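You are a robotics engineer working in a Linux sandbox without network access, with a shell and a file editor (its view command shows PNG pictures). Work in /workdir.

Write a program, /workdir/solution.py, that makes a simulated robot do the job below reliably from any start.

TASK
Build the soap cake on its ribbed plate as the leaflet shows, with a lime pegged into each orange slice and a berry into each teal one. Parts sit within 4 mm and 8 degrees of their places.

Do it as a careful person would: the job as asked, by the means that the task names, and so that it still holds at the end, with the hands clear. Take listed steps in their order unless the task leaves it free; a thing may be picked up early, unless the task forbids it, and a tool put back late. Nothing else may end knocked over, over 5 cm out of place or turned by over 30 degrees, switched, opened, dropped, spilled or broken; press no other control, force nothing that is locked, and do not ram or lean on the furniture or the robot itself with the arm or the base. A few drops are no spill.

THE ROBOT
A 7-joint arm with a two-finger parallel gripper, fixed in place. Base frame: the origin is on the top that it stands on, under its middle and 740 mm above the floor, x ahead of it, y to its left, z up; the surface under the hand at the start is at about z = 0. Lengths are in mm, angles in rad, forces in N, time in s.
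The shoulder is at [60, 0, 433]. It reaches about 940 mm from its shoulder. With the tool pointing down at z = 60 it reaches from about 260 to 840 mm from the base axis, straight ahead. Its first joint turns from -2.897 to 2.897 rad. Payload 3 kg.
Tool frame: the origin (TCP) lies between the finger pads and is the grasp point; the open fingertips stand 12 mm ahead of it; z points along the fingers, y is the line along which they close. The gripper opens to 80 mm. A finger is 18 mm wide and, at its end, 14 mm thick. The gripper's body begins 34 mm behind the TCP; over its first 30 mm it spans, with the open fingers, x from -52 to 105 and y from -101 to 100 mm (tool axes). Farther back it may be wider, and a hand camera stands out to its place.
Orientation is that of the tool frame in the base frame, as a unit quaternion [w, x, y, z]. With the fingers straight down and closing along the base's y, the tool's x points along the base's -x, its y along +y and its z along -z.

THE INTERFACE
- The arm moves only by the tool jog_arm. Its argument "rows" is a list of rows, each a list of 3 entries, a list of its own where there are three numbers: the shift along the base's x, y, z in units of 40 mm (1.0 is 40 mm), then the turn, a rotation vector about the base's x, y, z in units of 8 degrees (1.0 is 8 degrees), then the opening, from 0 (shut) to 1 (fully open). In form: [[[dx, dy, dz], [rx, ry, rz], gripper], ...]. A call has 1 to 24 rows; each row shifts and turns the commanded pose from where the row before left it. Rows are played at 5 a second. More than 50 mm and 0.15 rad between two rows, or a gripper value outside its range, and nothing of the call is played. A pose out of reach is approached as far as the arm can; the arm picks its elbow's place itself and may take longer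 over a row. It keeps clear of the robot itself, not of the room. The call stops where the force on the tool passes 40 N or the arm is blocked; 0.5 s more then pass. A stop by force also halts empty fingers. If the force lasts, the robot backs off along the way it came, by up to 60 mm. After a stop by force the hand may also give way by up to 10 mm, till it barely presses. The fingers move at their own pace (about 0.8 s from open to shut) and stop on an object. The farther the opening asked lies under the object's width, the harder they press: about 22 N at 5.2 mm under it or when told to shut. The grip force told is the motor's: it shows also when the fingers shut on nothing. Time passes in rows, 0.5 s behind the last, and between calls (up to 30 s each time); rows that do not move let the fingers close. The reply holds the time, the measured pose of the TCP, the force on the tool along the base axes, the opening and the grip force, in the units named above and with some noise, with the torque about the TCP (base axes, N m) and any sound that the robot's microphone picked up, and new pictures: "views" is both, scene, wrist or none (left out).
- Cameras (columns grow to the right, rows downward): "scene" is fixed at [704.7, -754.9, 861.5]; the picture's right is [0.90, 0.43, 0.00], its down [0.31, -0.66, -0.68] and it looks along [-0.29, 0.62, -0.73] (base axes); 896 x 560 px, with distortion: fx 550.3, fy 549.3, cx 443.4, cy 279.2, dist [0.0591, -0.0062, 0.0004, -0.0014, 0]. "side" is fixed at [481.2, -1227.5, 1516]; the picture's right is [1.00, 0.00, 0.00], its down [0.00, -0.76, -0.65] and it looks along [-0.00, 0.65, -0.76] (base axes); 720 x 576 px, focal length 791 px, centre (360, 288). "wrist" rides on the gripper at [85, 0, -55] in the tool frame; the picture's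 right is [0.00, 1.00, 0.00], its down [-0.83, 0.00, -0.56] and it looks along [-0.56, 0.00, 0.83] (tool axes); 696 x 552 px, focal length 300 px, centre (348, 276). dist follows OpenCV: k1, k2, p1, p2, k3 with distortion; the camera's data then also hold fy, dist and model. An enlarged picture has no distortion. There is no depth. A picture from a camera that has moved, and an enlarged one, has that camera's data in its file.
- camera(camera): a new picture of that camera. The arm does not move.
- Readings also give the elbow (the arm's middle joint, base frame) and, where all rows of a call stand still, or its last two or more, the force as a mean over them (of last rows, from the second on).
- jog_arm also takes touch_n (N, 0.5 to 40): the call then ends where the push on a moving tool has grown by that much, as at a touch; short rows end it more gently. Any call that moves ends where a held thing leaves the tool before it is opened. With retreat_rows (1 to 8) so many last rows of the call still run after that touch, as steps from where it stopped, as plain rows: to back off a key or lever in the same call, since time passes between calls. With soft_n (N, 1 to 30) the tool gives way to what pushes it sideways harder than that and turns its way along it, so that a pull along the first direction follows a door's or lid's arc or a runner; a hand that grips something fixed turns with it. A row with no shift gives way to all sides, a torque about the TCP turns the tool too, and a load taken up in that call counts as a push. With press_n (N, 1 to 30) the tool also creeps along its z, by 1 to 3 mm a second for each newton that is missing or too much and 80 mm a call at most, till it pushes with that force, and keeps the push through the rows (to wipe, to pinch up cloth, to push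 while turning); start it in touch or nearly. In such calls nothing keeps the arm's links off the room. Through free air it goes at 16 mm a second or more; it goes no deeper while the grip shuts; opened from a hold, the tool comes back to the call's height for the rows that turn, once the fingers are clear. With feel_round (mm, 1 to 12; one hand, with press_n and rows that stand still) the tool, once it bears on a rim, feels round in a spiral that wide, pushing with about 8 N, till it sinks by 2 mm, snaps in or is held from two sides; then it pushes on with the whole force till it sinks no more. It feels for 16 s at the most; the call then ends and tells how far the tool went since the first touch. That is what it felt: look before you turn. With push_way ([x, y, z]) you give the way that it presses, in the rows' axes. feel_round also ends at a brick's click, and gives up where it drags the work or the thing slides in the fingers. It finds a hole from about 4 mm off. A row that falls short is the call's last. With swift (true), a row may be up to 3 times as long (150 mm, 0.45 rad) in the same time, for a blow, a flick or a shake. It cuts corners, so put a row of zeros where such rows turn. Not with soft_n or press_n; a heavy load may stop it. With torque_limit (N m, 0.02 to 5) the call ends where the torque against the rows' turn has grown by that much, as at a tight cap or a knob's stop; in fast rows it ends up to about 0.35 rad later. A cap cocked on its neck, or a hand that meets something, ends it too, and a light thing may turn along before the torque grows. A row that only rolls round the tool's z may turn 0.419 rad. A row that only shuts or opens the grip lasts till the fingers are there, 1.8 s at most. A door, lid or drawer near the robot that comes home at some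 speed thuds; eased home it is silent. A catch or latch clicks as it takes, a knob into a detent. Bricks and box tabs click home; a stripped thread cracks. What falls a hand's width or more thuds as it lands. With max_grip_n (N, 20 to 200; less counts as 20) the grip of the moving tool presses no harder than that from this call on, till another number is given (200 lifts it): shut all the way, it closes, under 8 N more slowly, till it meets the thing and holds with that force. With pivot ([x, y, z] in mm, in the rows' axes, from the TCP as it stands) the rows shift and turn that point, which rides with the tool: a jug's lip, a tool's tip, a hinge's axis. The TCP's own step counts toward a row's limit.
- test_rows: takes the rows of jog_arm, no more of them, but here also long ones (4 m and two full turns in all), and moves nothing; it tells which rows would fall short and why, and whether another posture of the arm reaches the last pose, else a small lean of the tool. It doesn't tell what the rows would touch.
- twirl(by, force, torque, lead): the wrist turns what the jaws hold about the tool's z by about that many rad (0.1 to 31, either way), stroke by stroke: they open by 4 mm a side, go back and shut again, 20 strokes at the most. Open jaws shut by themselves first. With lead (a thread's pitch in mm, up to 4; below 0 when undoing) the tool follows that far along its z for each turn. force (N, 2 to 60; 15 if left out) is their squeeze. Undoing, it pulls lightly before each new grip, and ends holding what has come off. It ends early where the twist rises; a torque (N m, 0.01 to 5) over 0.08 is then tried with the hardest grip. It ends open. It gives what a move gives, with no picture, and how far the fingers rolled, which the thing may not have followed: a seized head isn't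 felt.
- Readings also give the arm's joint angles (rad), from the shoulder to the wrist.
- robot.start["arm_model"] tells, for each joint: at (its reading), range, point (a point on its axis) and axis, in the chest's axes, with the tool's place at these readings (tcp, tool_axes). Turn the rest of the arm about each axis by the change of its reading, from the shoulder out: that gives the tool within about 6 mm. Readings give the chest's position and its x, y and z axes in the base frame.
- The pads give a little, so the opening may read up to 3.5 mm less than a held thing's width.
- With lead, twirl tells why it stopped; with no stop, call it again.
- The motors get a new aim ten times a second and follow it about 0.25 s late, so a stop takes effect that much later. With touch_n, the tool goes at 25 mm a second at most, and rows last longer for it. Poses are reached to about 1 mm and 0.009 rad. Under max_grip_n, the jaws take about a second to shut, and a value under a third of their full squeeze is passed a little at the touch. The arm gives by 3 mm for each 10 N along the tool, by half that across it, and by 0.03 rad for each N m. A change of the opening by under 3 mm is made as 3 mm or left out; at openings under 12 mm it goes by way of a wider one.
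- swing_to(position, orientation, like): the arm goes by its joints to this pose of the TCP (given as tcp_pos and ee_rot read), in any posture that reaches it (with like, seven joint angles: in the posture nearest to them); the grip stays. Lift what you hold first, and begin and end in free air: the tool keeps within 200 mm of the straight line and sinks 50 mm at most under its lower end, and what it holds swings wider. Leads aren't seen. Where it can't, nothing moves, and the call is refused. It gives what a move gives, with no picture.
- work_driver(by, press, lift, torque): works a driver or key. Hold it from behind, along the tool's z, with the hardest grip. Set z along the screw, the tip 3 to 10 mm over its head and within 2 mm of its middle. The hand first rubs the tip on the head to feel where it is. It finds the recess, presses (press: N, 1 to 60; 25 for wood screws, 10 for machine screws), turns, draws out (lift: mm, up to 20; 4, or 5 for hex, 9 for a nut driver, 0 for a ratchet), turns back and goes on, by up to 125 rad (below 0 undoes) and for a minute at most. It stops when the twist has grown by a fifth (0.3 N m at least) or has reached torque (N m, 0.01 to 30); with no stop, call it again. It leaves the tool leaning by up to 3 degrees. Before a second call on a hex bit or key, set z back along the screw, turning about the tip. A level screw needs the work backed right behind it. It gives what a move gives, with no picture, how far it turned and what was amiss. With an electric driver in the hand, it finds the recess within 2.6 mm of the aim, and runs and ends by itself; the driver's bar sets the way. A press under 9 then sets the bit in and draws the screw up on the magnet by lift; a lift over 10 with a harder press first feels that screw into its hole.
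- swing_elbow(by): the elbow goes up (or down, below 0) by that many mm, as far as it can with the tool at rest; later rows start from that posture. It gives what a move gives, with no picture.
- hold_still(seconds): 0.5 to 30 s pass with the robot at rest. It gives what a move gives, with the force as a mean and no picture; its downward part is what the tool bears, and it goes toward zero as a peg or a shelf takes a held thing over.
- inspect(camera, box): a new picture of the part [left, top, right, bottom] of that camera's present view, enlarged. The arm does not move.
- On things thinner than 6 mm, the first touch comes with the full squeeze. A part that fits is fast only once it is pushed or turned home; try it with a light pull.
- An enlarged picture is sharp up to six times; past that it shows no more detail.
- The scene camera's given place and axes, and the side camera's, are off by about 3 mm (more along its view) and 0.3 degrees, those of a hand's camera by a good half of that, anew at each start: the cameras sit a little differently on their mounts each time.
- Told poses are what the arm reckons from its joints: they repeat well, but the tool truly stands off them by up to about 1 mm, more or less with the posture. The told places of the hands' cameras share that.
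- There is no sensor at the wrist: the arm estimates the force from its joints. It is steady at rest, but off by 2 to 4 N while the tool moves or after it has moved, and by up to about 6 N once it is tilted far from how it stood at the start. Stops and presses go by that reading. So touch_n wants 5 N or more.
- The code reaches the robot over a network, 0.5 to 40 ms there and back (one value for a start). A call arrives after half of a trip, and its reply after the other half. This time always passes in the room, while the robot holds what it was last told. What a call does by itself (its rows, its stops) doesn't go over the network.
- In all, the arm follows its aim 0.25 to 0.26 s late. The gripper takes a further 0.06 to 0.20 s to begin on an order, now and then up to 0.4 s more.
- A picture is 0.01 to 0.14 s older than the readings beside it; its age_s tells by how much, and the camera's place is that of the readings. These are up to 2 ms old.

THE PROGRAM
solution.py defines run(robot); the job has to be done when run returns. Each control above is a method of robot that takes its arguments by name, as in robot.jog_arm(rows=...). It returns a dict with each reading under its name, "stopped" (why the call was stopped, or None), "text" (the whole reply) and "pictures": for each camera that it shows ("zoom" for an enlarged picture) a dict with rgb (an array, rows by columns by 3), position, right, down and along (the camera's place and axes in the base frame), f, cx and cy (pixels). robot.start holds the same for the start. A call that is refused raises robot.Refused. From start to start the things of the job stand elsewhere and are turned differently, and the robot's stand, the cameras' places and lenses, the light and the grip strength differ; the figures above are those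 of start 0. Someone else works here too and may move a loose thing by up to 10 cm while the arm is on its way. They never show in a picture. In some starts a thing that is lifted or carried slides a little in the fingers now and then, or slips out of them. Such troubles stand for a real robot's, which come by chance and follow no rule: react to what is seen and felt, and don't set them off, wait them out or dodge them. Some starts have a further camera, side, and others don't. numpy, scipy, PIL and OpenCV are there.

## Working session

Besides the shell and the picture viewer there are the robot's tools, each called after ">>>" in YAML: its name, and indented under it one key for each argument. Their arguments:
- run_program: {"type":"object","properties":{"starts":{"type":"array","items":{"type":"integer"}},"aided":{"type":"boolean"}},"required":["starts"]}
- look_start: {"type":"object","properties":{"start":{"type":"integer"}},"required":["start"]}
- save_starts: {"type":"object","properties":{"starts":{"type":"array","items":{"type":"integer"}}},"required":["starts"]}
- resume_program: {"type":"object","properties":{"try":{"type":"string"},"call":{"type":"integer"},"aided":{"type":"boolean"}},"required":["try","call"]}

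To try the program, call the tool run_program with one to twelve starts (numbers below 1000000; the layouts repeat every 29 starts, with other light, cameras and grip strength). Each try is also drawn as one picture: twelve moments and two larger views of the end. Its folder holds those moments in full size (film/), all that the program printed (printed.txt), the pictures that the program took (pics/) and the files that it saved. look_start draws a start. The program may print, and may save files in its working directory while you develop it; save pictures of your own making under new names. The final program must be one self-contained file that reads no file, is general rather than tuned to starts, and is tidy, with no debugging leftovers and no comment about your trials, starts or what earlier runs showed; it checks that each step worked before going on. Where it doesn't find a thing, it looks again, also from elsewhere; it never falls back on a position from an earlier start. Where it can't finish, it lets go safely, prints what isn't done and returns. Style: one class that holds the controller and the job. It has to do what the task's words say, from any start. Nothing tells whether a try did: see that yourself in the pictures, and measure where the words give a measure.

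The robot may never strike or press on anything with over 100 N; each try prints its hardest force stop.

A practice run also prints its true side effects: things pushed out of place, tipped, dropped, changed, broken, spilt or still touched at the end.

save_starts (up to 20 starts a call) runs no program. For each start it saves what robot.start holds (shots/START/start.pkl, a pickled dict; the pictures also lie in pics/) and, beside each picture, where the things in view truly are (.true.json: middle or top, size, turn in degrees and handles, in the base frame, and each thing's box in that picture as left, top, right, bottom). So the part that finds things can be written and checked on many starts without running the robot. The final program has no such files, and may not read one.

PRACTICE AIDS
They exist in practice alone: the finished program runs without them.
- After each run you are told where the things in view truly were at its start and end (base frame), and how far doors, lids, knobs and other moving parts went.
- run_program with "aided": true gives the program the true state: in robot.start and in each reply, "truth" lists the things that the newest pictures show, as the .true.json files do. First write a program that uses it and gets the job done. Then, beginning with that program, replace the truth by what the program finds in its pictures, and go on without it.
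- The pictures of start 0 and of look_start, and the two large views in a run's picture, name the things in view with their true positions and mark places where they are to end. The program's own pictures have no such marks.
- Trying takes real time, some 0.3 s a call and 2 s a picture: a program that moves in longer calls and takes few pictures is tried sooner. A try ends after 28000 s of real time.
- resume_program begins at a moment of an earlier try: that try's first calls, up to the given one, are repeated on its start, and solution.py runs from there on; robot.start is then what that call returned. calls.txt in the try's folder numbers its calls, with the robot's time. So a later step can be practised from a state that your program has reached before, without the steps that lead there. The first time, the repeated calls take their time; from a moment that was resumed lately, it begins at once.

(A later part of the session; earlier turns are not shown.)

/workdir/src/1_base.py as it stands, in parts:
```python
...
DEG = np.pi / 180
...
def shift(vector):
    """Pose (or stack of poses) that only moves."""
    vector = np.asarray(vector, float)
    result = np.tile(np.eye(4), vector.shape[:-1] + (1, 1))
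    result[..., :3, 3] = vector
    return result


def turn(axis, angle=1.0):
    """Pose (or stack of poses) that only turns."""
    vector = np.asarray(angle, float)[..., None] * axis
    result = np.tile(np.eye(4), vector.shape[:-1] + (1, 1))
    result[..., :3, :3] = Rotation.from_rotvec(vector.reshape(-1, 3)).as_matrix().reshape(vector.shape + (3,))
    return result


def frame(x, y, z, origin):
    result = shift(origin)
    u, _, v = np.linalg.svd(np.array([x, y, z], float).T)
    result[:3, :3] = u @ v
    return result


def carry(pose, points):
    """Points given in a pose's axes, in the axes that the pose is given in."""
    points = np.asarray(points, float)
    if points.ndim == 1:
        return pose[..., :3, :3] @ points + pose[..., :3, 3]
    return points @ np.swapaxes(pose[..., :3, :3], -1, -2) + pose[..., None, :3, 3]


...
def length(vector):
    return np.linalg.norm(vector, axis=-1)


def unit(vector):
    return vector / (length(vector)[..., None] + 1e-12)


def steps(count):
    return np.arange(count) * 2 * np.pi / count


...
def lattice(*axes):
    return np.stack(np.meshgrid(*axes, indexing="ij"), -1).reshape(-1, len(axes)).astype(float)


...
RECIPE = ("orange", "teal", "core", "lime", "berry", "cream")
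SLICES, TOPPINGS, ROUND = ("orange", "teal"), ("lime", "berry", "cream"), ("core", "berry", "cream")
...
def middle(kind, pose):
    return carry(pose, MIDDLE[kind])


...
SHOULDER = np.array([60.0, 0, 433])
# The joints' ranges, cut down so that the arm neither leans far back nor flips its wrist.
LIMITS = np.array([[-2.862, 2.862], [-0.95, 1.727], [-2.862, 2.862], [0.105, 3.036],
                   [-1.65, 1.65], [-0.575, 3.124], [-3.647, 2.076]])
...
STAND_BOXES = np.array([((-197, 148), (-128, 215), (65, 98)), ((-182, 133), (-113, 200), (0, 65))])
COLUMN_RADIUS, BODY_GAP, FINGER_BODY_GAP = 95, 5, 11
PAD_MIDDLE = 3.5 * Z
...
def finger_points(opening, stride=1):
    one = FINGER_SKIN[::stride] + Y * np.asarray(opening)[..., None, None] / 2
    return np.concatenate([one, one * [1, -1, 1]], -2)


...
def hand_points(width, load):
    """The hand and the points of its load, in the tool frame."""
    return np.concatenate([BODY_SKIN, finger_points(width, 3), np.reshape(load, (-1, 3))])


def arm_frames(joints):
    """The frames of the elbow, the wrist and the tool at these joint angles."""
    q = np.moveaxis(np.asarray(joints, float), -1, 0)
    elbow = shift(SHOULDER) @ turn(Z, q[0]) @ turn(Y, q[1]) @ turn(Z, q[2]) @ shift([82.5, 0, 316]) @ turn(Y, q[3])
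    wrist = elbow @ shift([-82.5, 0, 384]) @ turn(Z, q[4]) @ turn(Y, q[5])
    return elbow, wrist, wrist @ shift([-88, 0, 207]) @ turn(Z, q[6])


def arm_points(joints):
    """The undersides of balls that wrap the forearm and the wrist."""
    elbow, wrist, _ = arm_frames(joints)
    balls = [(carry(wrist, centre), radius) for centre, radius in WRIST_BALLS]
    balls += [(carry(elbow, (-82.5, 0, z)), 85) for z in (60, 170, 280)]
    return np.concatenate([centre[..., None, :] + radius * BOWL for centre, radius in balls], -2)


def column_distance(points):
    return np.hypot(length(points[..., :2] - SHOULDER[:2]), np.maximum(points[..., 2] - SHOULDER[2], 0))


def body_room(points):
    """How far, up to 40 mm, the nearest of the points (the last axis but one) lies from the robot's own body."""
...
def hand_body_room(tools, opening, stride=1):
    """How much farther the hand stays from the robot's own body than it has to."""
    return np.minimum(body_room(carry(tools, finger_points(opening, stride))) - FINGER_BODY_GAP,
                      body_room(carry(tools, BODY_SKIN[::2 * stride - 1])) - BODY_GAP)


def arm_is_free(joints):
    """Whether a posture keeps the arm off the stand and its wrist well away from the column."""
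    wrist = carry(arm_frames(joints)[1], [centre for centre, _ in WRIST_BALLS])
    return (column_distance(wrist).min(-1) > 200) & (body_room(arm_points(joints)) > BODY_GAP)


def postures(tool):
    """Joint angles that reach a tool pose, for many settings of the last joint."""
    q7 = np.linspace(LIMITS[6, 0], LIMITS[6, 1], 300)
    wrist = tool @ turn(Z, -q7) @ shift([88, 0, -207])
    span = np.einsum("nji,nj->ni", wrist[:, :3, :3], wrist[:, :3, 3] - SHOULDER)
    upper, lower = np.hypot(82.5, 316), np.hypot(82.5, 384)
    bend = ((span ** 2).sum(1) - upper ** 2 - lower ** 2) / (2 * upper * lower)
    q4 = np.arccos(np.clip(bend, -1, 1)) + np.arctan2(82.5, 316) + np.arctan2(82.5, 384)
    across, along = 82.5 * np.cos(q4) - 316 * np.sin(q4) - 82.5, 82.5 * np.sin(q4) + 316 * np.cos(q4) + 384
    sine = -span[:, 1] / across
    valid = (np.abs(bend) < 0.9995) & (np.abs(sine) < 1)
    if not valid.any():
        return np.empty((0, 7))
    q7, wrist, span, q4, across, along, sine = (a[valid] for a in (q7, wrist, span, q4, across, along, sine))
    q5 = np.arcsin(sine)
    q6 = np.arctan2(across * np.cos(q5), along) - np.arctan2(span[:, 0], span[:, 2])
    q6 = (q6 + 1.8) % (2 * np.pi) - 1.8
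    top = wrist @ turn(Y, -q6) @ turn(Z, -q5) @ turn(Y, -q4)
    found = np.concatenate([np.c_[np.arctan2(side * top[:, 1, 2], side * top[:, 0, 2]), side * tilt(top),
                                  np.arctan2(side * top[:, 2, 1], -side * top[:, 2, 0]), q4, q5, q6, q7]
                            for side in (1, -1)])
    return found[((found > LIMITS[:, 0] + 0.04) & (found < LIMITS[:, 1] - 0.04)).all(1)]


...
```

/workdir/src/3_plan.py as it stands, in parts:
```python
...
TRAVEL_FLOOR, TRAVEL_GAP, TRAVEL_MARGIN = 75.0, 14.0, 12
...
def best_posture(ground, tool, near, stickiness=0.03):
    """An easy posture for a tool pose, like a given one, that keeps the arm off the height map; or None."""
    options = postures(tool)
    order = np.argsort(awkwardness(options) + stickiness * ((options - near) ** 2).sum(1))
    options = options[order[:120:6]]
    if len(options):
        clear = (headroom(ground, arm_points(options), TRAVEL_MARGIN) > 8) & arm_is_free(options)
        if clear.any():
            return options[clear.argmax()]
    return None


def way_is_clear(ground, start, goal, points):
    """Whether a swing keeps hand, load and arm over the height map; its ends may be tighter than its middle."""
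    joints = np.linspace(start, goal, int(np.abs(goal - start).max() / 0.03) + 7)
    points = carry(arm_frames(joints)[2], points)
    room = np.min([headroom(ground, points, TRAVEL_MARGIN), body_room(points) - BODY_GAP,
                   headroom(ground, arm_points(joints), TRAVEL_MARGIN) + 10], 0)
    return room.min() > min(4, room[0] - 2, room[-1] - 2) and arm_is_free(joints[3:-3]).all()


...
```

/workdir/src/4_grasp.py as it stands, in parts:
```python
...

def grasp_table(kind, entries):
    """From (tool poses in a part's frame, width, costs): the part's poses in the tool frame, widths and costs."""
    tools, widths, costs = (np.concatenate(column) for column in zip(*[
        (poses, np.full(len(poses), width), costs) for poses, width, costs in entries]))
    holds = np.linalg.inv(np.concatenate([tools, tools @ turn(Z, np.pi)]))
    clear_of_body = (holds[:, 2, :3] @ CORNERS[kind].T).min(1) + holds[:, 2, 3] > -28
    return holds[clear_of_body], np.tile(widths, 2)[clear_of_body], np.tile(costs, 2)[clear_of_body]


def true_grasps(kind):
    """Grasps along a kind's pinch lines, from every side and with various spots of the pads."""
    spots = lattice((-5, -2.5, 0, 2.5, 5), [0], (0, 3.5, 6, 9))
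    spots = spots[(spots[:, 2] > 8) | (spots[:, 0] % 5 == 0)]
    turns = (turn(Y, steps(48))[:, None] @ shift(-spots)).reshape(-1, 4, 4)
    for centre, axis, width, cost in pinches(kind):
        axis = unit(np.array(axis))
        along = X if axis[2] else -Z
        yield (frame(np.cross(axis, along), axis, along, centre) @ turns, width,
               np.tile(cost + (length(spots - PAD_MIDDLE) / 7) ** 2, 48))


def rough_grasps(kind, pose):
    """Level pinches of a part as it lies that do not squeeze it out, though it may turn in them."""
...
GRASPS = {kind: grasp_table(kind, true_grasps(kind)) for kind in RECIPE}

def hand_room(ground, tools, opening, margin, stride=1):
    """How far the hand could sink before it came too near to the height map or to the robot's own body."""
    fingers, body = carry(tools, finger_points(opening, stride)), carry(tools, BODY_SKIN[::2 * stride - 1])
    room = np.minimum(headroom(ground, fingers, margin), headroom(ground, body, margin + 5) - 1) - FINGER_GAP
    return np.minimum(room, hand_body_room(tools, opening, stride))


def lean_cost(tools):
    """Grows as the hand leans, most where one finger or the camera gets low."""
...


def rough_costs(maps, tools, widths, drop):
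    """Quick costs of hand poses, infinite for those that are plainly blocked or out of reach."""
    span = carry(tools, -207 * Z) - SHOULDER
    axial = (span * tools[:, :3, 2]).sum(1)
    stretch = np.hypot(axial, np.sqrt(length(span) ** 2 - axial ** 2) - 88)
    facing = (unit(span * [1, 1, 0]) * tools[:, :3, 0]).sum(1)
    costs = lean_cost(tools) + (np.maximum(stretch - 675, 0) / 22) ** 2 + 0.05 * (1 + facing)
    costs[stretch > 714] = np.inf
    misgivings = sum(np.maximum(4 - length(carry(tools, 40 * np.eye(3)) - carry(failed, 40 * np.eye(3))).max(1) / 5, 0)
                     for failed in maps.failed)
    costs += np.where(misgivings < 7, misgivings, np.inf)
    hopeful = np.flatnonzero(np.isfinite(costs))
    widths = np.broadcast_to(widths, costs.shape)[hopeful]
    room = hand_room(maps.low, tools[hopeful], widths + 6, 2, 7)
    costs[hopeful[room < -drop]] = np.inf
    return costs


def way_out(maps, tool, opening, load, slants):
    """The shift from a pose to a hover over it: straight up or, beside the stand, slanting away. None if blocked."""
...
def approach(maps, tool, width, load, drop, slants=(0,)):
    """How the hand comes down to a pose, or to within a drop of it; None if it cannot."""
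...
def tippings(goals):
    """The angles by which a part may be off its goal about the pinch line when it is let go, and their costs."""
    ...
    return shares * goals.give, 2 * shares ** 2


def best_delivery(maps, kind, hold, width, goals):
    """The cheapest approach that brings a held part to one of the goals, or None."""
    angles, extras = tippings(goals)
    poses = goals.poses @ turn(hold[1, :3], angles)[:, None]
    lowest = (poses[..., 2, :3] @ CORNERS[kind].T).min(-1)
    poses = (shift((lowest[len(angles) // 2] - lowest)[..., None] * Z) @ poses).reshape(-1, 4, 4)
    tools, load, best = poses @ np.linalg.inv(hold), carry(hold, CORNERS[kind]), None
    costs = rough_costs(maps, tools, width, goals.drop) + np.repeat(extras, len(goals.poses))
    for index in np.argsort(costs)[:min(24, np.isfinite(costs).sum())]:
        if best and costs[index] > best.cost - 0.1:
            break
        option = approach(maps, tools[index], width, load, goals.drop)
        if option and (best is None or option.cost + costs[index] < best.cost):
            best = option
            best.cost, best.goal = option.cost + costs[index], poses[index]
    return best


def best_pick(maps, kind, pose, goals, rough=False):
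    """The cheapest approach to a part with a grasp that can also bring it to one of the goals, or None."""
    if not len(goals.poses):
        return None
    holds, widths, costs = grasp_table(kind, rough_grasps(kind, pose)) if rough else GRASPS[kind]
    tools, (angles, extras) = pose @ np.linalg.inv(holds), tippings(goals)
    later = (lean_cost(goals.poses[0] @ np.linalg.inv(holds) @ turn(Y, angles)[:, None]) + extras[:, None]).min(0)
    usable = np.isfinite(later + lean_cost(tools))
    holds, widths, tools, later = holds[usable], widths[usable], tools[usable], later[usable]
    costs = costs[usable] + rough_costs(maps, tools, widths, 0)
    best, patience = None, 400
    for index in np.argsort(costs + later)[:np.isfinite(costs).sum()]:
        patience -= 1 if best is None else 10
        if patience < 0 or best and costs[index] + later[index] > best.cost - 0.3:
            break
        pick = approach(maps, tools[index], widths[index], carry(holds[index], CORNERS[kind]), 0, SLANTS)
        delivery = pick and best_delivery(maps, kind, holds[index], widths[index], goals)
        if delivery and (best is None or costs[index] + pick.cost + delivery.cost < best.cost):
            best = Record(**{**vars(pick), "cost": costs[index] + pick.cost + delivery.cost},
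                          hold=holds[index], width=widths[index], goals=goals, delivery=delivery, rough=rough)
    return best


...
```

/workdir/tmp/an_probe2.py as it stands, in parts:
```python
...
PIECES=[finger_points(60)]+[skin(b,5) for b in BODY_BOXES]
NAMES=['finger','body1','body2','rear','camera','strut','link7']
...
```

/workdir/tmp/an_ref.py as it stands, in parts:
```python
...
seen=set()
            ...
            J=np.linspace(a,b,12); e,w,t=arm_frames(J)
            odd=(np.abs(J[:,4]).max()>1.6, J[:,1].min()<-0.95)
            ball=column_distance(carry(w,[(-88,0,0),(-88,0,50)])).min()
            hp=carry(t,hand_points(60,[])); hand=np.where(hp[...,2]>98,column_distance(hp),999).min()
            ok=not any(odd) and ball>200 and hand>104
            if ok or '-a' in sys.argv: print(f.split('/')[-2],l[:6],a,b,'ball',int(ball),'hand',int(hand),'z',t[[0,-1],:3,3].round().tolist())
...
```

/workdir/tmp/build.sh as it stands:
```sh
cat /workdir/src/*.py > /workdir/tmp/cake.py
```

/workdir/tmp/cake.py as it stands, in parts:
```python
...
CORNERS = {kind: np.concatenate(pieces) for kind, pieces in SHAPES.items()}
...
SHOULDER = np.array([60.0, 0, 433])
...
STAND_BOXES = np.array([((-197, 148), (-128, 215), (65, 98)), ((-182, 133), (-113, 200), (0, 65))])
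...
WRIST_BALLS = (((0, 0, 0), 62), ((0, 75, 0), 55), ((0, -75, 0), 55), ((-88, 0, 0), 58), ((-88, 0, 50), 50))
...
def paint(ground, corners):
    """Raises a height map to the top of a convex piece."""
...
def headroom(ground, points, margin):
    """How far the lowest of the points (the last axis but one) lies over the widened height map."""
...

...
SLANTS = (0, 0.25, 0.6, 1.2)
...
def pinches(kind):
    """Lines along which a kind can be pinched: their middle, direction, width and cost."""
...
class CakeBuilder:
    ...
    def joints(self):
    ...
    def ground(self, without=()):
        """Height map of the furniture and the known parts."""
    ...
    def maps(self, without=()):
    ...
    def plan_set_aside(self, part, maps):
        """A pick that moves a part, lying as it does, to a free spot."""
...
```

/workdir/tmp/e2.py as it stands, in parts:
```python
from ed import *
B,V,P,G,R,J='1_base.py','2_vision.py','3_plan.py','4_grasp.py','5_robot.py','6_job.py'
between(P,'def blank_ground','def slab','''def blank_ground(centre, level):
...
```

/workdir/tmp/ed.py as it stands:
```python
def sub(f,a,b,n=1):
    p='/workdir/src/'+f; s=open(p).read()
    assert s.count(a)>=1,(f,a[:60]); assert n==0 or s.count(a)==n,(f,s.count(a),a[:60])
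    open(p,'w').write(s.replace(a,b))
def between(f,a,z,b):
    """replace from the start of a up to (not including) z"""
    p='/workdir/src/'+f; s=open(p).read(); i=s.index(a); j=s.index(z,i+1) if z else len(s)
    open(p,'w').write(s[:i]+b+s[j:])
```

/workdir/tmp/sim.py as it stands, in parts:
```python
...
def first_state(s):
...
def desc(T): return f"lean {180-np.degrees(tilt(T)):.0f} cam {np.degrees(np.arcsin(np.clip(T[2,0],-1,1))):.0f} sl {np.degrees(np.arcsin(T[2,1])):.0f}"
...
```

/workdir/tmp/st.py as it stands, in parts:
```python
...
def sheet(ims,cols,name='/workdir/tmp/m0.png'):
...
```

```bash
cd /workdir/tmp; cat > a4.py <<'E'
import an_probe as A
from st import *
R=[]
for T,j,w,sh,ro in A.S:
    P=carry(T,hand_points(80,[]))
    if np.where(P[:,2]>98,column_distance(P),999).min()<108 or length(P-np.clip(P,*STAND_BOXES[0].T)).min()<13: continue
    e,wr,_=arm_frames(j); C=carry(wr,[c for c,_ in WRIST_BALLS])
    R.append(np.r_[column_distance(C).round(),C[0,2].round(),j[[1,2,3,4,5]],length(C[0]-SHOULDER).round()])
R=np.array(R); print(len(R),'of',len(A.S)); print('wrist +y -y l6 l7 | z | q2..q6 | span')
for r in R[np.argsort(R[:,1])][::max(1,len(R)//28)]: print(r[:6].astype(int),r[6:11],int(r[11]))
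E
python3 a4.py
```

```text
79 of 304
wrist +y -y l6 l7 | z | q2..q6 | span
[227 163 295 272 266 473] [ 1.42  1.79  2.99 -1.28  1.53] 227
[227 163 296 270 263 476] [ 1.49  1.79  2.99 -1.31  1.65] 227
[227 163 296 268 259 477] [ 1.55  1.78  2.99 -1.29  1.74] 227
[226 164 294 279 281 458] [ 1.02  1.85  3.   -1.23  0.98] 226
[227 164 295 266 255 482] [ 1.51  1.81  2.99 -1.26  1.8 ] 227
[227 164 296 274 268 467] [ 1.44  1.76  2.99 -1.27  1.48] 227
[226 164 295 270 261 477] [ 1.48  1.79  2.99 -1.27  1.65] 226
[227 165 295 272 264 476] [ 1.39  1.81  2.99 -1.24  1.55] 227
[227 166 294 279 276 468] [ 1.11  1.87  2.99 -1.2   1.18] 227
[227 166 295 266 253 476] [ 1.59  1.76  2.99 -1.22  1.8 ] 227
[226 167 293 270 258 482] [ 1.31  1.87  2.99 -1.16  1.61] 226
[227 167 294 265 250 476] [ 1.58  1.76  2.99 -1.18  1.81] 227
[227 167 294 280 277 468] [ 1.09  1.88  2.99 -1.19  1.16] 227
[226 168 292 264 246 473] [ 1.57  1.76  3.   -1.12  1.8 ] 226
[226 169 292 269 254 474] [ 1.44  1.79  3.   -1.12  1.64] 226
[226 170 292 277 267 468] [ 1.27  1.81  2.99 -1.1   1.36] 226
[227 170 292 277 266 471] [ 1.27  1.82  2.99 -1.1   1.4 ] 227
[226 171 291 251 225 473] [ 1.56  1.75  3.   -1.07  2.09] 226
[226 172 289 266 245 446] [ 1.64  1.62  2.99 -1.04  1.72] 226
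[226 173 287 263 233 417] [ 1.05  1.62  2.99 -1.03  1.61] 226
[234 175 300 286 279 471] [ 1.16  1.85  2.97 -1.14  1.27] 234
[247 178 318 289 287 377] [-0.65 -1.73  2.91 -1.41  0.7 ] 253
[234 178 298 270 250 464] [ 1.59  1.7   2.97 -1.07  1.8 ] 234
[235 179 299 278 261 482] [ 1.26  1.87  2.97 -1.08  1.62] 235
[251 183 322 294 291 379] [-0.68 -1.73  2.9  -1.4   0.75] 256
[259 193 328 306 301 384] [-0.85 -1.71  2.88 -1.36  0.89] 263
[259 193 328 306 301 384] [-0.86 -1.7   2.88 -1.36  0.9 ] 263
[160 216 126 234 229 273] [ 0.62  0.39  2.99  0.52 -0.38] 226
[226 286 178 289 282 474] [-0.83  1.09  2.99  0.93  1.  ] 226
[227 291 173 254 229 464] [ 1.68 -1.69  2.99  1.05  2.03] 227
[227 293 167 273 263 476] [ 1.33 -1.83  2.99  1.16  1.5 ] 227
[227 294 167 269 252 444] [ 1.46 -1.65  2.99  1.17  1.67] 227
[226 294 165 270 260 476] [ 1.44 -1.8   3.    1.21  1.61] 226
[227 295 166 270 259 474] [ 1.5  -1.77  2.99  1.21  1.65] 227
[226 295 163 275 271 466] [ 1.31 -1.79  3.    1.26  1.34] 226
[232 296 176 257 232 468] [ 1.68 -1.7   2.98  1.07  2.07] 232
[226 296 162 276 276 465] [ 1.21 -1.81  2.99  1.31  1.23] 226
[232 302 166 274 268 479] [ 1.51 -1.79  2.98  1.38  1.73] 232
[233 303 167 278 278 464] [ 1.52 -1.72  2.97  1.42  1.51] 233
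[322 377 276 363 333 472] [-0.89  1.43  2.7   0.85  1.66] 322
```

```bash
cd /workdir/tmp; sed -i 's/ball>200/ball>158/; s/J\[:,1\].min()<-0.95)/J[:,1].min()<-0.95,J[:,3].max()>2.97)/' an_ref.py; python3 an_ref.py 015 | cut -c1-190 | tail; cat > e3.py <<'E'
from ed import *
B='1_base.py'
between(B,'def arm_is_free','def postures','')
sub(B,'[0.105, 3.036]','[0.105, 3.0]')
sub(B,'neither leans far back nor flips its wrist','does not lean far back, fold right up or flip its wrist')
P='3_plan.py'
sub(P,'''        clear = (headroom(ground, arm_points(options), TRAVEL_MARGIN) > 8) & arm_is_free(options)
''','''        arm = arm_points(options)
        clear = (headroom(ground, arm, TRAVEL_MARGIN) > 8) & (body_room(arm) > BODY_GAP)
''')
sub(P,'''    points = carry(arm_frames(joints)[2], points)
    room = np.min([headroom(ground, points, TRAVEL_MARGIN), body_room(points) - BODY_GAP,
                   headroom(ground, arm_points(joints), TRAVEL_MARGIN) + 10], 0)
    return room.min() > min(4, room[0] - 2, room[-1] - 2) and arm_is_free(joints[3:-3]).all()
''','''    points, arm = carry(arm_frames(joints)[2], points), arm_points(joints)
    room = np.min([headroom(ground, points, TRAVEL_MARGIN), headroom(ground, arm, TRAVEL_MARGIN) + 10,
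                   body_room(points) - BODY_GAP, body_room(arm) - BODY_GAP], 0)
    return room.min() > min(4, room[0] - 2, room[-1] - 2)
''')
E
python3 e3.py; sh build.sh; timeout 500 python3 a3.py | sed 's/np.float64//g'
```

```text
126
17 [268.21 190.24]
 slot orange [212.21 190.33] 4258 of 5548
   {'arm': 222, 'way': 243, 'nopost': 576, 'hover': 97, 'room': 25} 257 [((0.3), 'lean 15 cam 15 sl 0', 0, (54.5)), ((0.3), 'lean 15 cam 15 sl 0', 0, (54.5)), ((0.3), 'lean 15 cam 15 sl 0', 0, (54.5))]
 slot teal [228.55 150.71] 923 of 5548
   {'nopost': 75, 'arm': 65, 'way': 29, 'room': 106, 'hover': 16} 17 [((1.4), 'lean 38 cam 38 sl 0', (2.9), (52.7)), ((1.8), 'lean 38 cam -38 sl 0', (2.9), (52.7)), ((1.9), 'lean 38 cam 38 sl 0', (6.4), (52.7))]
 slot orange [268.12 134.24] 4669 of 5548
   {'hover': 230, 'arm': 309, 'nopost': 494, 'room': 4, 'way': 87} 433 [((0.2), 'lean 15 cam 15 sl 0', 0, (52.7)), ((0.2), 'lean 15 cam 15 sl 0', 0, (52.7)), ((0.2), 'lean 15 cam 15 sl 0', 0, (54.5))]
24 [267.99 190.4 ]
 slot orange [211.99 190.43] 4248 of 5548
   {'arm': 223, 'way': 248, 'nopost': 576, 'hover': 97, 'room': 21} 251 [((0.2), 'lean 15 cam 15 sl 0', 0, (54.5)), ((0.3), 'lean 15 cam 15 sl 0', 0, (54.5)), ((0.3), 'lean 15 cam 15 sl 0', 0, (54.5))]
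 slot teal [228.37 150.82] 916 of 5548
   {'nopost': 72, 'arm': 68, 'way': 31, 'room': 105, 'hover': 16} 14 [((1.8), 'lean 38 cam -38 sl 0', (2.9), (52.7)), ((1.9), 'lean 38 cam 38 sl 0', (2.5), (52.7)), ((1.9), 'lean 38 cam 38 sl 0', (5.3), (52.7))]
 slot orange [267.96 134.4 ] 4669 of 5548
   {'hover': 235, 'arm': 312, 'nopost': 496, 'room': 3, 'way': 87} 424 [((0.2), 'lean 15 cam 15 sl 0', 0, (52.7)), ((0.2), 'lean 15 cam 15 sl 0', 0, (54.5)), ((0.3), 'lean 15 cam 15 sl 0', 0, (52.7))]
```

```bash
cd /workdir/tmp; cat > e4.py <<'E'
from ed import *
G='4_grasp.py'
sub(G,'''    turns = (turn(Y, steps(48))[:, None]''','''    angles = steps(144 if kind == "lime" else 48)
    turns = (turn(Y, angles)[:, None]''')
sub(G,'** 2, 48))','** 2, len(angles)))')
between(G,'def best_delivery','def best_pick','''def delivery_options(maps, kind, hold, width, goals):
    """The most promising poses in which a held part could be let go, each with a quick cost."""
    angles, extras = tippings(goals)
    poses = goals.poses @ turn(hold[1, :3], angles)[:, None]
    lowest = (poses[..., 2, :3] @ CORNERS[kind].T).min(-1)
    poses = (shift((lowest[len(angles) // 2] - lowest)[..., None] * Z) @ poses).reshape(-1, 4, 4)
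    costs = rough_costs(maps, poses @ np.linalg.inv(hold), width, goals.drop) + np.repeat(extras, len(goals.poses))
    return [(poses[index], costs[index]) for index in np.argsort(costs)[:24] if np.isfinite(costs[index])]


def best_delivery(maps, kind, hold, width, goals, options=None):
    """The cheapest approach that brings a held part to one of the goals, or None."""
    best = None
    for pose, cost in options or delivery_options(maps, kind, hold, width, goals):
        if best and cost > best.cost - 0.1:
            break
        option = approach(maps, pose @ np.linalg.inv(hold), width, carry(hold, CORNERS[kind]), goals.drop)
        if option and (best is None or option.cost + cost < best.cost):
            best = Record(**{**vars(option), "cost": option.cost + cost}, goal=pose)
    return best


''')
sub(G,'''        patience -= 1 if best is None else 10
        if patience < 0 or best and costs[index] + later[index] > best.cost - 0.3:
            break
        pick = approach(maps, tools[index], widths[index], carry(holds[index], CORNERS[kind]), 0, SLANTS)
        delivery = pick and best_delivery(maps, kind, holds[index], widths[index], goals)
''','''        if patience < 0 or best and costs[index] + later[index] > best.cost - 0.3:
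            break
        options = delivery_options(maps, kind, holds[index], widths[index], goals)
        pick = options and approach(maps, tools[index], widths[index], carry(holds[index], CORNERS[kind]), 0, SLANTS)
        delivery = pick and best_delivery(maps, kind, holds[index], widths[index], goals, options)
        patience -= (1 if options else 0.1) * (10 if best else 1)
''')
E
python3 e4.py; sh build.sh; cat > a5.py <<'E'
from sim import *
import collections
def why(s,xy,alone=True,k='lime'):
    b=first_state(s); b.failed=[]; p=min(b.parts,key=lambda p:length(middle(p.kind,p.pose)[:2]-xy)); m=b.maps(b.parts if alone else [p])
    holds,widths,costs=GRASPS[p.kind]; tools=p.pose@np.linalg.inv(holds); ok=np.isfinite(lean_cost(tools)); holds,widths,tools=holds[ok],widths[ok],tools[ok]
    c=rough_costs(m,tools,widths,0); print(s,p.kind,middle(p.kind,p.pose),np.isfinite(c).sum(),'of',len(c)); W=collections.Counter(); good=[]
    for i in np.flatnonzero(np.isfinite(c))[:300]:
        load=carry(holds[i],CORNERS[p.kind]); a=approach(m,tools[i],widths[i],load,0,SLANTS)
        if a: good.append((float(round(a.cost+c[i],1)),desc(a.tool),float(widths[i]),a.way.round().tolist())); continue
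        o=postures(tools[i])
        W['nopost' if not len(o) else 'arm' if best_posture(m.low,tools[i],m.near) is None else 'room' if hand_room(m.low,tools[i],np.array([widths[i],widths[i]+8]),2).min()<0 else 'way' if way_out(m,tools[i],widths[i]+8,load,SLANTS) is None else 'hover']+=1
    print('  ',dict(W),len(good),sorted(good)[:3])
if __name__=='__main__':
    why(12,(179,-38)); why(21,(167,-37)); why(2,(160,-79)); why(28,(195,86)); why(28,(871,257)); why(12,(173,-158))
E
timeout 500 python3 a5.py
```

```text
12 lime [178.69 -37.74  24.93] 62 of 2968
   {'arm': 34, 'nopost': 3, 'room': 25} 0 []
21 lime [166.95 -36.92  17.34] 28 of 2968
   {'room': 12, 'arm': 16} 0 []
2 lime [160.21 -78.62  25.17] 0 of 2968
   {} 0 []
28 lime [194.9   85.83  15.84] 189 of 2968
   {'arm': 54, 'room': 105, 'hover': 14, 'nopost': 13} 3 [(0.8, 'lean 38 cam 38 sl -0', 46.1, [0.0, 0.0, 89.0]), (1.3, 'lean 35 cam 35 sl -0', 46.1, [0.0, 0.0, 89.0]), (1.3, 'lean 35 cam 35 sl -0', 46.1, [0.0, 0.0, 89.0])]
28 orange [871.08 257.31  28.38] 0 of 5548
   {} 0 []
12 berry [ 173.44 -157.63   18.83] 61 of 1904
   {'room': 18, 'nopost': 8, 'arm': 8, 'hover': 2} 25 [(0.5, 'lean 30 cam 30 sl -0', 33.0, [0.0, 0.0, 80.0]), (0.5, 'lean 30 cam 30 sl -0', 33.0, [0.0, 0.0, 80.0]), (0.5, 'lean 30 cam 30 sl -0', 33.0, [0.0, 0.0, 80.0])]
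```

```bash
cd /workdir/tmp; cat > a6.py <<'E'
from sim import *
from an_probe2 import PIECES,NAMES
def tab(s,xy,line,spot):
    b=first_state(s); p=min(b.parts,key=lambda p:length(middle(p.kind,p.pose)[:2]-xy)); m=b.maps(b.parts)
    c,ax,w,_=pinches(p.kind)[line]; print(s,middle(p.kind,p.pose),'h',np.degrees(np.arctan2(p.pose[1,0],p.pose[0,0])).round(),'w',w)
    F=p.pose@frame(np.cross(ax,-Z),ax,-Z,c)
    for flip in (0,np.pi):
      for a in np.arange(-65,66,2.5):
        T=F@turn(Z,flip)@turn(Y,a*DEG); lowx=-np.sign(T[2,0]); T=T@shift([-spot[0]*lowx,0,-spot[1]])
        if (T[:2,2]@(T[:2,3]-[60,0]))>0: continue
        PP=[finger_points(w+8)]+PIECES[1:]
        col=[np.where(carry(T,q)[:,2]>98,column_distance(carry(T,q)),999).min() for q in PP]; sl=[length(carry(T,q)-np.clip(carry(T,q),*STAND_BOXES[0].T)).min() for q in PP]
        g=[headroom(m.low,carry(T,q),7 if i else 2) for i,q in enumerate(PP)]
        if min(col)>94 and min(sl)>0 and min(g)>-4:
            o=postures(T); ar=arm_points(o) if len(o) else None
            print('  ',desc(T),'col',NAMES[np.argmin(col)],round(min(col)),'slab',NAMES[np.argmin(sl)],round(min(sl)),'fing',round(sl[0]),'ground',NAMES[np.argmin(g)],round(min(g),1),'| arm',len(o),*(() if ar is None else (headroom(m.low,ar,12).max().round(),body_room(ar).max().round(),np.minimum(headroom(m.low,ar,12)-8,body_room(ar)-5).max().round())))
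tab(12,(179,-38),1,(5,9)); tab(21,(167,-37),0,(5,9)); tab(2,(160,-79),1,(5,9));tab(2,(160,-79),0,(5,9))
E
python3 a6.py
```

```text
12 [178.69 -37.74  24.93] h 162.0 w 46.1
   lean 28 cam -28 sl 0 col rear 100 slab rear 0 fing 16 ground camera 1.0 | arm 30 99.0 -21.0 -26.0
   lean 50 cam 50 sl -0 col camera 94 slab body1 20 fing 26 ground rear -3.5 | arm 121 60.0 40.0 35.0
21 [166.95 -36.92  17.34] h 78.0 w 12.9
2 [160.21 -78.62  25.17] h 150.0 w 46.1
   lean 50 cam 50 sl -0 col camera 96 slab body1 4 fing 7 ground rear -3.2 | arm 111 61.0 40.0 35.0
2 [160.21 -78.62  25.17] h 150.0 w 12.9
```

```bash
cd /workdir/tmp; cat > a7.py <<'E'
from sim import *
ims=[]
for s in (12,21,2):
    b=first_state(s); g=b.ground(); paint(g,lattice(*STAND_BOXES[0])); o=g.origin.astype(int)
    H=g.height[80-o[0]:480-o[0],-250-o[1]:200-o[1]]
    ims.append(cv2.applyColorMap(np.clip(H*4,0,255).astype(np.uint8),cv2.COLORMAP_TURBO)[...,::-1].copy())
    im=cv2.imread(f'/workdir/shots/{s}/pics/000_scene.png') if glob.glob(f'/workdir/shots/{s}/pics/000_scene.png') else cv2.imread(glob.glob(f'/workdir/shots/{s}/**/*scene.png',recursive=True)[0])
    ims.append(cv2.resize(im[150:400,170:450,::-1],(450,400)))
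sheet(ims[::2]+ims[1::2],3)
E
python3 a7.py
```

```text
(no output)
```

View /workdir/tmp/m0.png

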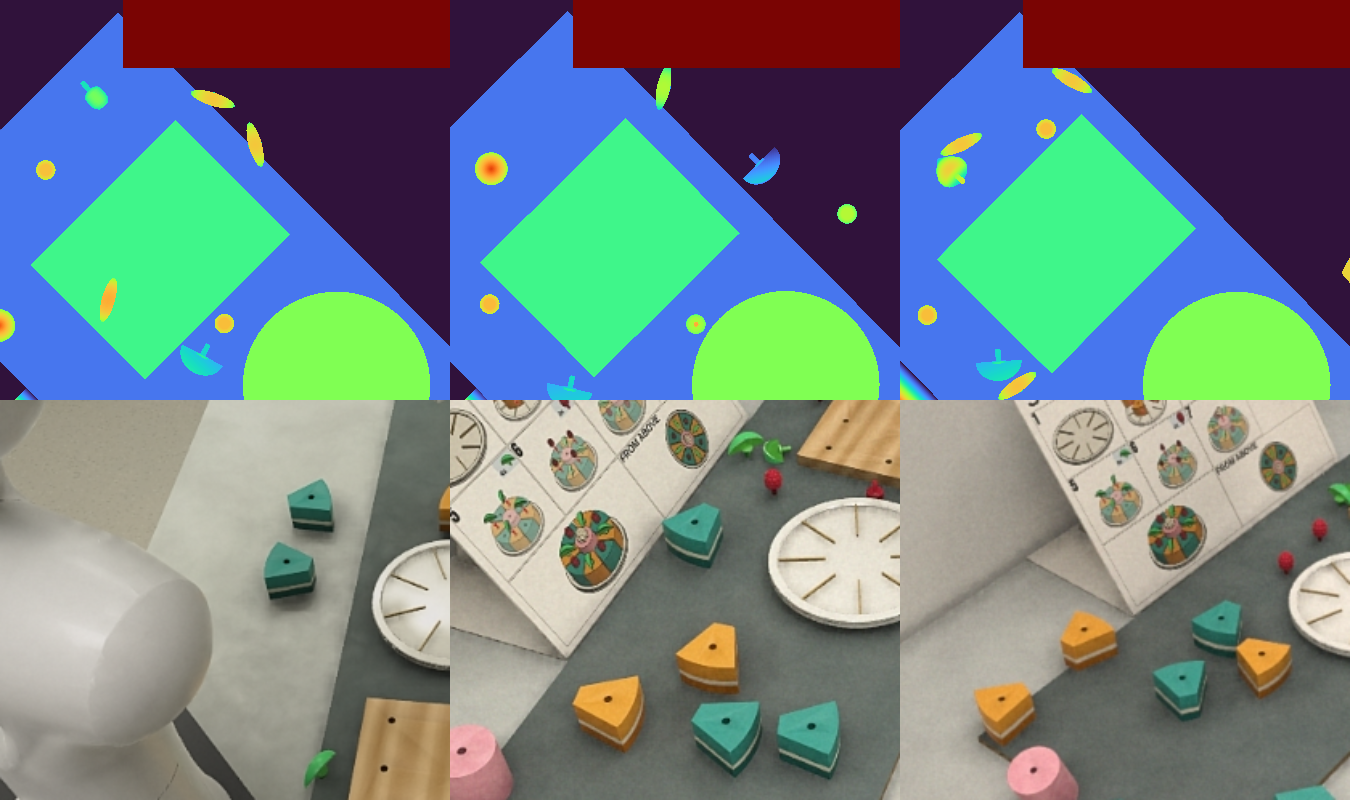

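```bash
cd /workdir/tmp; cat > a8.py <<'E'
from sim import *
def scan(s,xy,zs=(28.5,),slants=(0,)):
    b=first_state(s); p=min(b.parts,key=lambda p:length(middle(p.kind,p.pose)[:2]-xy)); m=b.maps(b.parts)
    h=np.degrees(np.arctan2(p.pose[1,0],p.pose[0,0])); print(s,middle(p.kind,p.pose),'normal',h.round()); P=carry(p.pose,CORNERS[p.kind])
    for sg in slants:
      out=[]
      for psi in np.arange(0,360,7.5):
        best=None
        G=lattice(np.arange(-64,65,2.),(-8,0,8))
        T=turn(Z,psi*DEG)@turn(X,sg*DEG)@turn(Y,np.pi+G[:,0]*DEG)
        c=carry(p.pose,np.array([0,0,zs[0]]))+G[:,1:]*p.pose[:3,1]
        T=shift(c)@T; T=T@shift(np.c_[5*np.sign(T[:,2,0]),0*G[:,0],0*G[:,0]-9])
        loc=carry(np.linalg.inv(T),P); w=2*np.abs(loc[...,1]).max(1)
        room=hand_room(m.low,T,w+8,2,2)
        for i in np.argsort(-room)[:6]:
            if room[i]>-1 and best_posture(m.low,T[i],m.near) is not None:
                off=(psi+90-h+90)%180-90
                out.append(f"off{off:.0f}:cam{np.degrees(np.arcsin(T[i,2,0])):.0f} d{G[i,1]:.0f} r{room[i]:.1f}"); break
      print('  slant',sg,' | '.join(out))
scan(12,(179,-38),slants=(0,-15,15)); scan(21,(167,-37),slants=(0,-15,15)); scan(2,(160,-79),slants=(0,-15,15))
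E
timeout 550 python3 a8.py
```

```text
12 [178.69 -37.74  24.93] normal 162.0
  slant 0 off-72:cam54 d-8 r0.6 | off-65:cam56 d8 r-0.2 | off-57:cam56 d8 r-0.2 | off-50:cam54 d8 r0.2 | off-42:cam64 d-8 r6.2 | off78:cam54 d0 r2.2 | off85:cam54 d8 r2.2 | off-87:cam54 d0 r2.2 | off-80:cam54 d-8 r2.1
  slant -15 off-65:cam55 d-8 r2.0 | off-57:cam57 d-8 r-0.3 | off85:cam-31 d0 r-0.8 | off-87:cam-31 d8 r-0.8 | off-80:cam-31 d8 r-0.8 | off-50:cam-31 d0 r-0.8 | off85:cam50 d-8 r0.7 | off-87:cam48 d-8 r2.9 | off-80:cam50 d-8 r0.7
  slant 15 off-72:cam46 d8 r3.7 | off-65:cam46 d0 r5.3 | off-57:cam46 d0 r3.5 | off-50:cam48 d0 r0.8 | off-42:cam51 d0 r-0.7 | off85:cam-33 d-8 r-0.1 | off-87:cam-31 d-8 r3.6 | off-80:cam-31 d0 r2.1 | off-72:cam-33 d-8 r1.1 | off85:cam50 d8 r-0.0 | off-87:cam50 d8 r0.7 | off-80:cam48 d8 r3.0
21 [166.95 -36.92  17.34] normal 78.0
  slant 0 off34:cam62 d0 r0.5 | off42:cam62 d-8 r0.0
  slant -15 
  slant 15 off19:cam44 d-8 r0.0 | off27:cam42 d-8 r0.3 | off34:cam36 d-8 r0.9
2 [160.21 -78.62  25.17] normal 150.0
  slant 0 off-60:cam54 d0 r2.1 | off-53:cam54 d-8 r1.6 | off-45:cam56 d-8 r0.0 | off-68:cam54 d-8 r1.0
  slant -15 
  slant 15 off-68:cam42 d-8 r1.7
```

```bash
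cd /workdir/tmp; cat > e5.py <<'E'
from ed import *
G='4_grasp.py'
between(G,'def grasp_table','def hand_room','''def skewed_pinches(kind, pose):
    """Level lines beside the pinch lines of a part as it lies; the part swivels as it is gripped along them."""
    up, most = pose[2, :3], 16 if kind in SLICES else 64
    for centre, axis, _, cost in pinches(kind):
        if abs(up @ axis) < 0.6:
            for skew in np.arange(-most, most + 1, 16 if kind in ROUND else 8):
                line = carry(turn(up, skew * DEG), axis - (up @ axis) * up)
                yield centre, line, 2 * np.abs((CORNERS[kind] - centre) @ unit(line)).max(), cost + 3 * (skew / most) ** 2


def grasp_table(kind, lines):
    """Grasps along lines, from every side and with various spots of the pads: the part's poses in the tool frame,
    the widths and the costs."""
    spots = lattice((-5, -2.5, 0, 2.5, 5), [0], (0, 3.5, 6, 9))
    spots = spots[(spots[:, 2] > 8) | (spots[:, 0] % 5 == 0)]
    turns = turn(Y, steps(144 if kind == "lime" else 48))[:, None] @ shift(-spots)
    holds, widths, costs = [], [], []
    for centre, axis, width, cost in lines:
        axis = unit(np.array(axis))
        along = unit(np.cross(np.cross(axis, X if abs(axis[2]) > 0.9 else -Z), axis))
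        tools = frame(np.cross(axis, along), axis, along, centre) @ turns
        holds.append(np.linalg.inv([tools, tools @ turn(Z, np.pi)]))
        widths.append(np.full(holds[-1].shape[:3], width))
        costs.append(np.zeros_like(widths[-1]) + cost + (length(spots - PAD_MIDDLE) / 7) ** 2)
    holds, widths, costs = np.reshape(holds, (-1, 4, 4)), np.ravel(widths), np.ravel(costs)
    clear_of_body = (holds[:, 2, :3] @ CORNERS[kind].T).min(1) + holds[:, 2, 3] > -28
    return holds[clear_of_body], widths[clear_of_body], costs[clear_of_body]


GRASPS = {kind: grasp_table(kind, pinches(kind)) for kind in RECIPE}


''')
sub(G,'grasp_table(kind, rough_grasps(kind, pose))','grasp_table(kind, skewed_pinches(kind, pose))')
sub(G,'np.full(holds[-1].shape[:3], width)','np.full(holds[-1].shape[:3], float(width))')
sub(G,'''    widths = np.broadcast_to(widths, costs.shape)[hopeful]
    room = hand_room(maps.low, tools[hopeful], widths + 6, 2, 7)
    costs[hopeful[room < -drop]] = np.inf
''','''    for first in range(0, len(hopeful), 2000):
        batch = hopeful[first:first + 2000]
        room = hand_room(maps.low, tools[batch], np.broadcast_to(widths, costs.shape)[batch] + 6, 2, 7)
        costs[batch[room < -drop]] = np.inf
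''')
sub('1_base.py','= 95, 5, 11','= 93, 5, 11')
E
python3 e5.py; sh build.sh; cat > a9.py <<'E'
from sim import *
import time
for s,xy in ((28,(871,257)),(2,(884,211)),(12,(179,-38)),(21,(167,-37)),(2,(160,-79))):
    b=first_state(s); b.failed=[]; p=min(b.parts,key=lambda p:length(middle(p.kind,p.pose)[:2]-xy)); m=b.maps(b.parts)
    if p.kind in SLICES:
        for nm,(holds,w,c) in (('true',GRASPS[p.kind]),('rough',grasp_table(p.kind,skewed_pinches(p.kind,p.pose)))):
            T=p.pose@np.linalg.inv(holds); sp=carry(T,-207*Z)-SHOULDER; ax=(sp*T[:,:3,2]).sum(1); st=np.hypot(ax,np.sqrt(length(sp)**2-ax**2)-88)
            print(s,nm,{float(x):round(float(st[w==x].min()),1) for x in np.unique(w) if x<74})
    t=time.time(); k=b.plan_set_aside(p,m)
    print(s,xy,k and (round(k.cost,1),k.rough,k.width.round(),k.opening,desc(k.tool),k.way.round()),round(time.time()-t))
E
timeout 550 python3 a9.py | sed 's/np.float64//g'
```

```text
28 true {39.6: 708.2, 52.7: 701.4, 54.5: 729.9, 59.0: 764.8}
28 rough {52.80012493983446: 711.0, 52.80025728423708: 705.6, 52.80032610332644: 702.8, 52.80036315975917: 701.4, 54.5664555295129: 729.9, 54.56689801025905: 731.1, 54.56737269820044: 778.3, 54.56771976021618: 733.5, 54.569054112873864: 775.2, 54.56930004859528: 738.1, 54.569928448504044: 773.6, 54.5703992446126: 772.8, 55.083581926021054: 701.2, 55.083613998890506: 702.7, 55.08367356279092: 705.5, 55.08378810875325: 711.2, 55.083888909596766: 711.7, 55.08426556843108: 706.3, 55.08446143102492: 703.6, 55.084566895498526: 702.1, 56.70299466372289: 704.8, 56.70307360286078: 710.8, 56.70316648349136: 706.3, 56.7034328096812: 705.3, 56.70348557734708: 709.0, 56.70361959722782: 702.5, 56.70372017513754: 701.0, 56.704099219377326: 714.3, 56.742744246384355: 736.1, 56.743209014045846: 737.3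, 56.74367625872306: 782.4, 56.744072153988604: 739.5, 56.74540910135112: 779.4, 56.745732038493905: 743.9, 56.746310179517714: 777.9, 56.74679537545357: 777.1, 58.44048495389048: 751.1, 58.44096911115504: 752.2, 58.44141887768051: 779.9, 58.44186826036066: 754.2, 58.44318484833023: 776.7, 58.44359739344838: 758.1, 58.444103153068085: 775.2, 58.444597624850005: 774.4, 59.00343048037404: 767.5, 59.003924603746086: 771.0, 59.004348137925994: 765.7, 59.004842261223196: 764.8, 60.28969306354393: 744.3, 60.29016227769375: 745.4, 60.29062686977777: 781.0, 60.29103367540058: 747.6, 60.29236873372468: 778.0, 60.29270944022138: 751.9, 60.29327450297707: 776.5, 60.2937622248822: 775.7, 61.949690774385864: 717.7, 61.950097909343924: 719.0, 61.950573510980675: 771.2, 61.95085401712318: 721.6, 61.95216174955659: 765.8, 61.95230807054482: 726.6, 61.95298763361606: 764.0, 61.953432340417315: 763.1, 64.8420098867474: 759.3, 64.8424967015812: 760.4, 64.84294210116757: 776.5, 64.84340078627255: 762.3, 64.84471051098757: 773.3, 64.84513941067898: 766.2, 64.84563008409397: 771.7, 64.84612523884357: 770.9, 68.1271457550642: 709.0, 68.12750961981533: 710.5, 68.12797687810259: 764.4, 68.12818536863884: 713.1, 68.12944102732371: 752.4, 68.12948488560714: 720.6, 68.13020238491868: 750.4, 68.13061234670059: 749.4}
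28 (871, 257) ((10.1), True, (68.0), 80, 'lean 45 cam 45 sl 0', array([ 0.,  0., 80.])) 1
2 true {39.6: 712.7, 52.7: 772.3, 54.5: 709.4, 59.0: 721.7}
2 rough {52.80004404236216: 778.3, 52.80009069741841: 774.9, 52.800114958047665: 773.2, 52.800128021463415: 772.3, 54.56581286502336: 717.6, 54.56583094815439: 719.0, 54.56586453111203: 723.7, 54.565880100609895: 719.6, 54.565929113722866: 739.9, 54.56598033303158: 713.7, 54.566032453890855: 710.9, 54.56606051896893: 709.4, 55.08356525717988: 786.2, 55.083588687708236: 768.4, 55.0835990478145: 783.1, 55.083616618944504: 781.6, 55.0836260803222: 780.8, 55.08364729909852: 762.0, 55.08367777702147: 760.1, 55.08369418821075: 759.0, 56.70274312086896: 782.0, 56.70274879605364: 782.8, 56.70275933568234: 784.3, 56.70276396345989: 744.0, 56.702779604199065: 787.4, 56.70278340299757: 745.2, 56.70281950499611: 747.3, 56.70288893191638: 751.6, 56.74207148804353: 727.8, 56.742091888279866: 729.1, 56.742129774433074: 748.7, 56.74213365364197: 779.7, 56.74220263242002: 783.2, 56.74223223138159: 741.2, 56.7422834918062: 721.9, 56.74231109357329: 720.6, 58.43978663460612: 723.9, 58.43980954176951: 725.2, 58.43984143550694: 779.7, 58.43985208364437: 745.1, 58.43993389494217: 781.5, 58.43993623306245: 741.3, 58.439985527791315: 722.0, 58.44001207110686: 720.7, 59.000173350408936: 731.7, 59.00019831863882: 780.3, 59.00021971997624: 723.0, 59.00024468820479: 721.7, 60.289014410636725: 713.0, 60.28903532555148: 714.6, 60.28907416753603: 718.6, 60.28907524968433: 719.0, 60.28914886366015: 730.4, 60.28917324757538: 713.5, 60.28922420647872: 710.7, 60.289251645888214: 709.2, 61.94909681643954: 726.1, 61.94911171581928: 727.5, 61.949139386095936: 730.1, 61.94916914091791: 721.8, 61.94919259816643: 753.5, 61.94926965696017: 713.9, 61.949321925302144: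 711.2, 61.94935006979397: 709.7, 64.84130825037458: 711.9, 64.84133158998804: 713.4, 64.84136150776057: 750.0, 64.84137493498444: 718.8, 64.84145536370349: 714.4, 64.84145829074677: 754.4, 64.84150416879382: 710.9, 64.84153044845783: 709.4, 68.12661206437693: 738.2, 68.12662349000588: 739.5, 68.1266447090311: 741.9, 68.12668551484882: 761.5, 68.12668807003344: 722.1, 68.12678691326583: 714.9, 68.12683831174668: 712.2, 68.12686598785174: 710.7}
2 (884, 211) ((6.4), False, (54.0), 80, 'lean 37 cam 37 sl 0', array([ 0.,  0., 81.])) 0
12 (179, -38) None 2
21 (167, -37) None 2
2 (160, -79) ((5.5), True, (35.0), (48.959009622613586), 'lean 48 cam 48 sl -0', array([ 60.,  13., 103.])) 2
```

```bash
cd /workdir/tmp; cat > a9.py <<'E'
from sim import *
from an_probe2 import PIECES,NAMES
import collections
for s,xy in ((12,(179,-38)),(21,(167,-37)),(28,(871,257))):
    b=first_state(s); b.failed=[]; p=min(b.parts,key=lambda p:length(middle(p.kind,p.pose)[:2]-xy)); m=b.maps(b.parts)
    holds,widths,costs=grasp_table(p.kind,skewed_pinches(p.kind,p.pose)) if s!=28 else GRASPS[p.kind]
    tools=p.pose@np.linalg.inv(holds); ok=np.isfinite(lean_cost(tools)); holds,widths,tools=holds[ok],widths[ok],tools[ok]
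    c=rough_costs(m,tools,widths,3 if s!=28 else 500); idx=np.flatnonzero(np.isfinite(c))
    room=np.array([hand_room(m.low,tools[i],np.array([widths[i],widths[i]+8]),2).min() for i in idx]); n=0
    print(s,len(idx),(room>0).sum())
    for i,r in sorted(zip(idx,room),key=lambda x:-x[1])[:400]:
        T=tools[i]; j=best_posture(m.low,T,m.near)
        if j is None: continue
        load=carry(holds[i],CORNERS[p.kind]); PP=[finger_points(widths[i]+8)]+PIECES[1:]
        g=[headroom(m.low,carry(T,q),7 if k else 2) for k,q in enumerate(PP)]
        w=way_out(m,T,widths[i]+8,load,SLANTS); hv=None if w is None else best_posture(m.high,shift(w)@T,j,3.0)
        print('  ',desc(T),'az',np.degrees(np.arctan2(T[1,1],T[0,1])).round(),'w',widths[i].round(),'room',r.round(1),NAMES[np.argmin(g)],min(g).round(1),'body',hand_body_room(T,widths[i]+8).round(1),'way',None if w is None else w.round(),'hover',None if hv is None else np.abs(hv-j).max().round(2)); n+=1
        if n>5: break
E
timeout 550 python3 a9.py | sed 's/np.float64//g'
```

```text
12 1787 32
   lean 55 cam 55 sl 0 az 114.0 w 35.0 room 1.0 rear 3.0 body 3.0 way [44. 20. 80.] hover 0.31
   lean 55 cam 55 sl 0 az 98.0 w 42.0 room 1.0 rear 3.0 body 3.1 way [20.  3. 80.] hover 0.33
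   lean 55 cam 55 sl 0 az 106.0 w 39.0 room 1.0 rear 3.0 body 2.9 way [19.  6. 80.] hover 0.33
   lean 53 cam 53 sl 0 az 114.0 w 35.0 room 0.5 rear 4.0 body 0.5 way [18.  8. 80.] hover 0.34
   lean 53 cam 53 sl 0 az 114.0 w 35.0 room 0.1 rear 2.1 body 1.6 way [18.  8. 80.] hover 0.34
   lean 53 cam 53 sl -0 az 98.0 w 42.0 room 0.1 rear 2.1 body 1.0 way [ 0.  0. 80.] hover 0.35
21 618 0
   lean 57 cam 57 sl 0 az 118.0 w 31.0 room -4.6 rear -5.8 body -4.6 way None hover None
   lean 55 cam 55 sl 0 az 118.0 w 31.0 room -5.0 rear 2.9 body -5.0 way None hover None
   lean 55 cam 55 sl 0 az 118.0 w 31.0 room -5.0 rear -1.9 body -5.0 way None hover None
   lean 57 cam 57 sl 0 az 118.0 w 31.0 room -5.0 rear 7.7 body -5.0 way None hover None
   lean 57 cam 57 sl 0 az 118.0 w 31.0 room -5.0 rear 3.1 body -5.0 way None hover None
   lean 57 cam 57 sl 0 az 118.0 w 31.0 room -5.0 rear 1.9 body -5.0 way None hover None
28 276 0
   lean 30 cam -30 sl -0 az 124.0 w 53.0 room -39.2 body2 -43.9 body 29.0 way [ 0.  0. 80.] hover 0.31
   lean 30 cam 30 sl 0 az -56.0 w 53.0 room -39.2 body2 -43.9 body 29.0 way [ 0.  0. 80.] hover 0.32
   lean 30 cam -30 sl -0 az 124.0 w 53.0 room -51.2 body2 -48.8 body 29.0 way [ 0.  0. 80.] hover 0.3
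   lean 30 cam 30 sl 0 az -56.0 w 53.0 room -51.2 body2 -48.8 body 29.0 way [ 0.  0. 80.] hover 0.3
   lean 30 cam 30 sl 0 az -56.0 w 53.0 room -54.7 body2 -52.3 body 29.0 way [ 0.  0. 80.] hover 0.32
   lean 30 cam -30 sl -0 az 124.0 w 53.0 room -54.7 body2 -52.3 body 29.0 way [ 0.  0. 80.] hover 0.32
```

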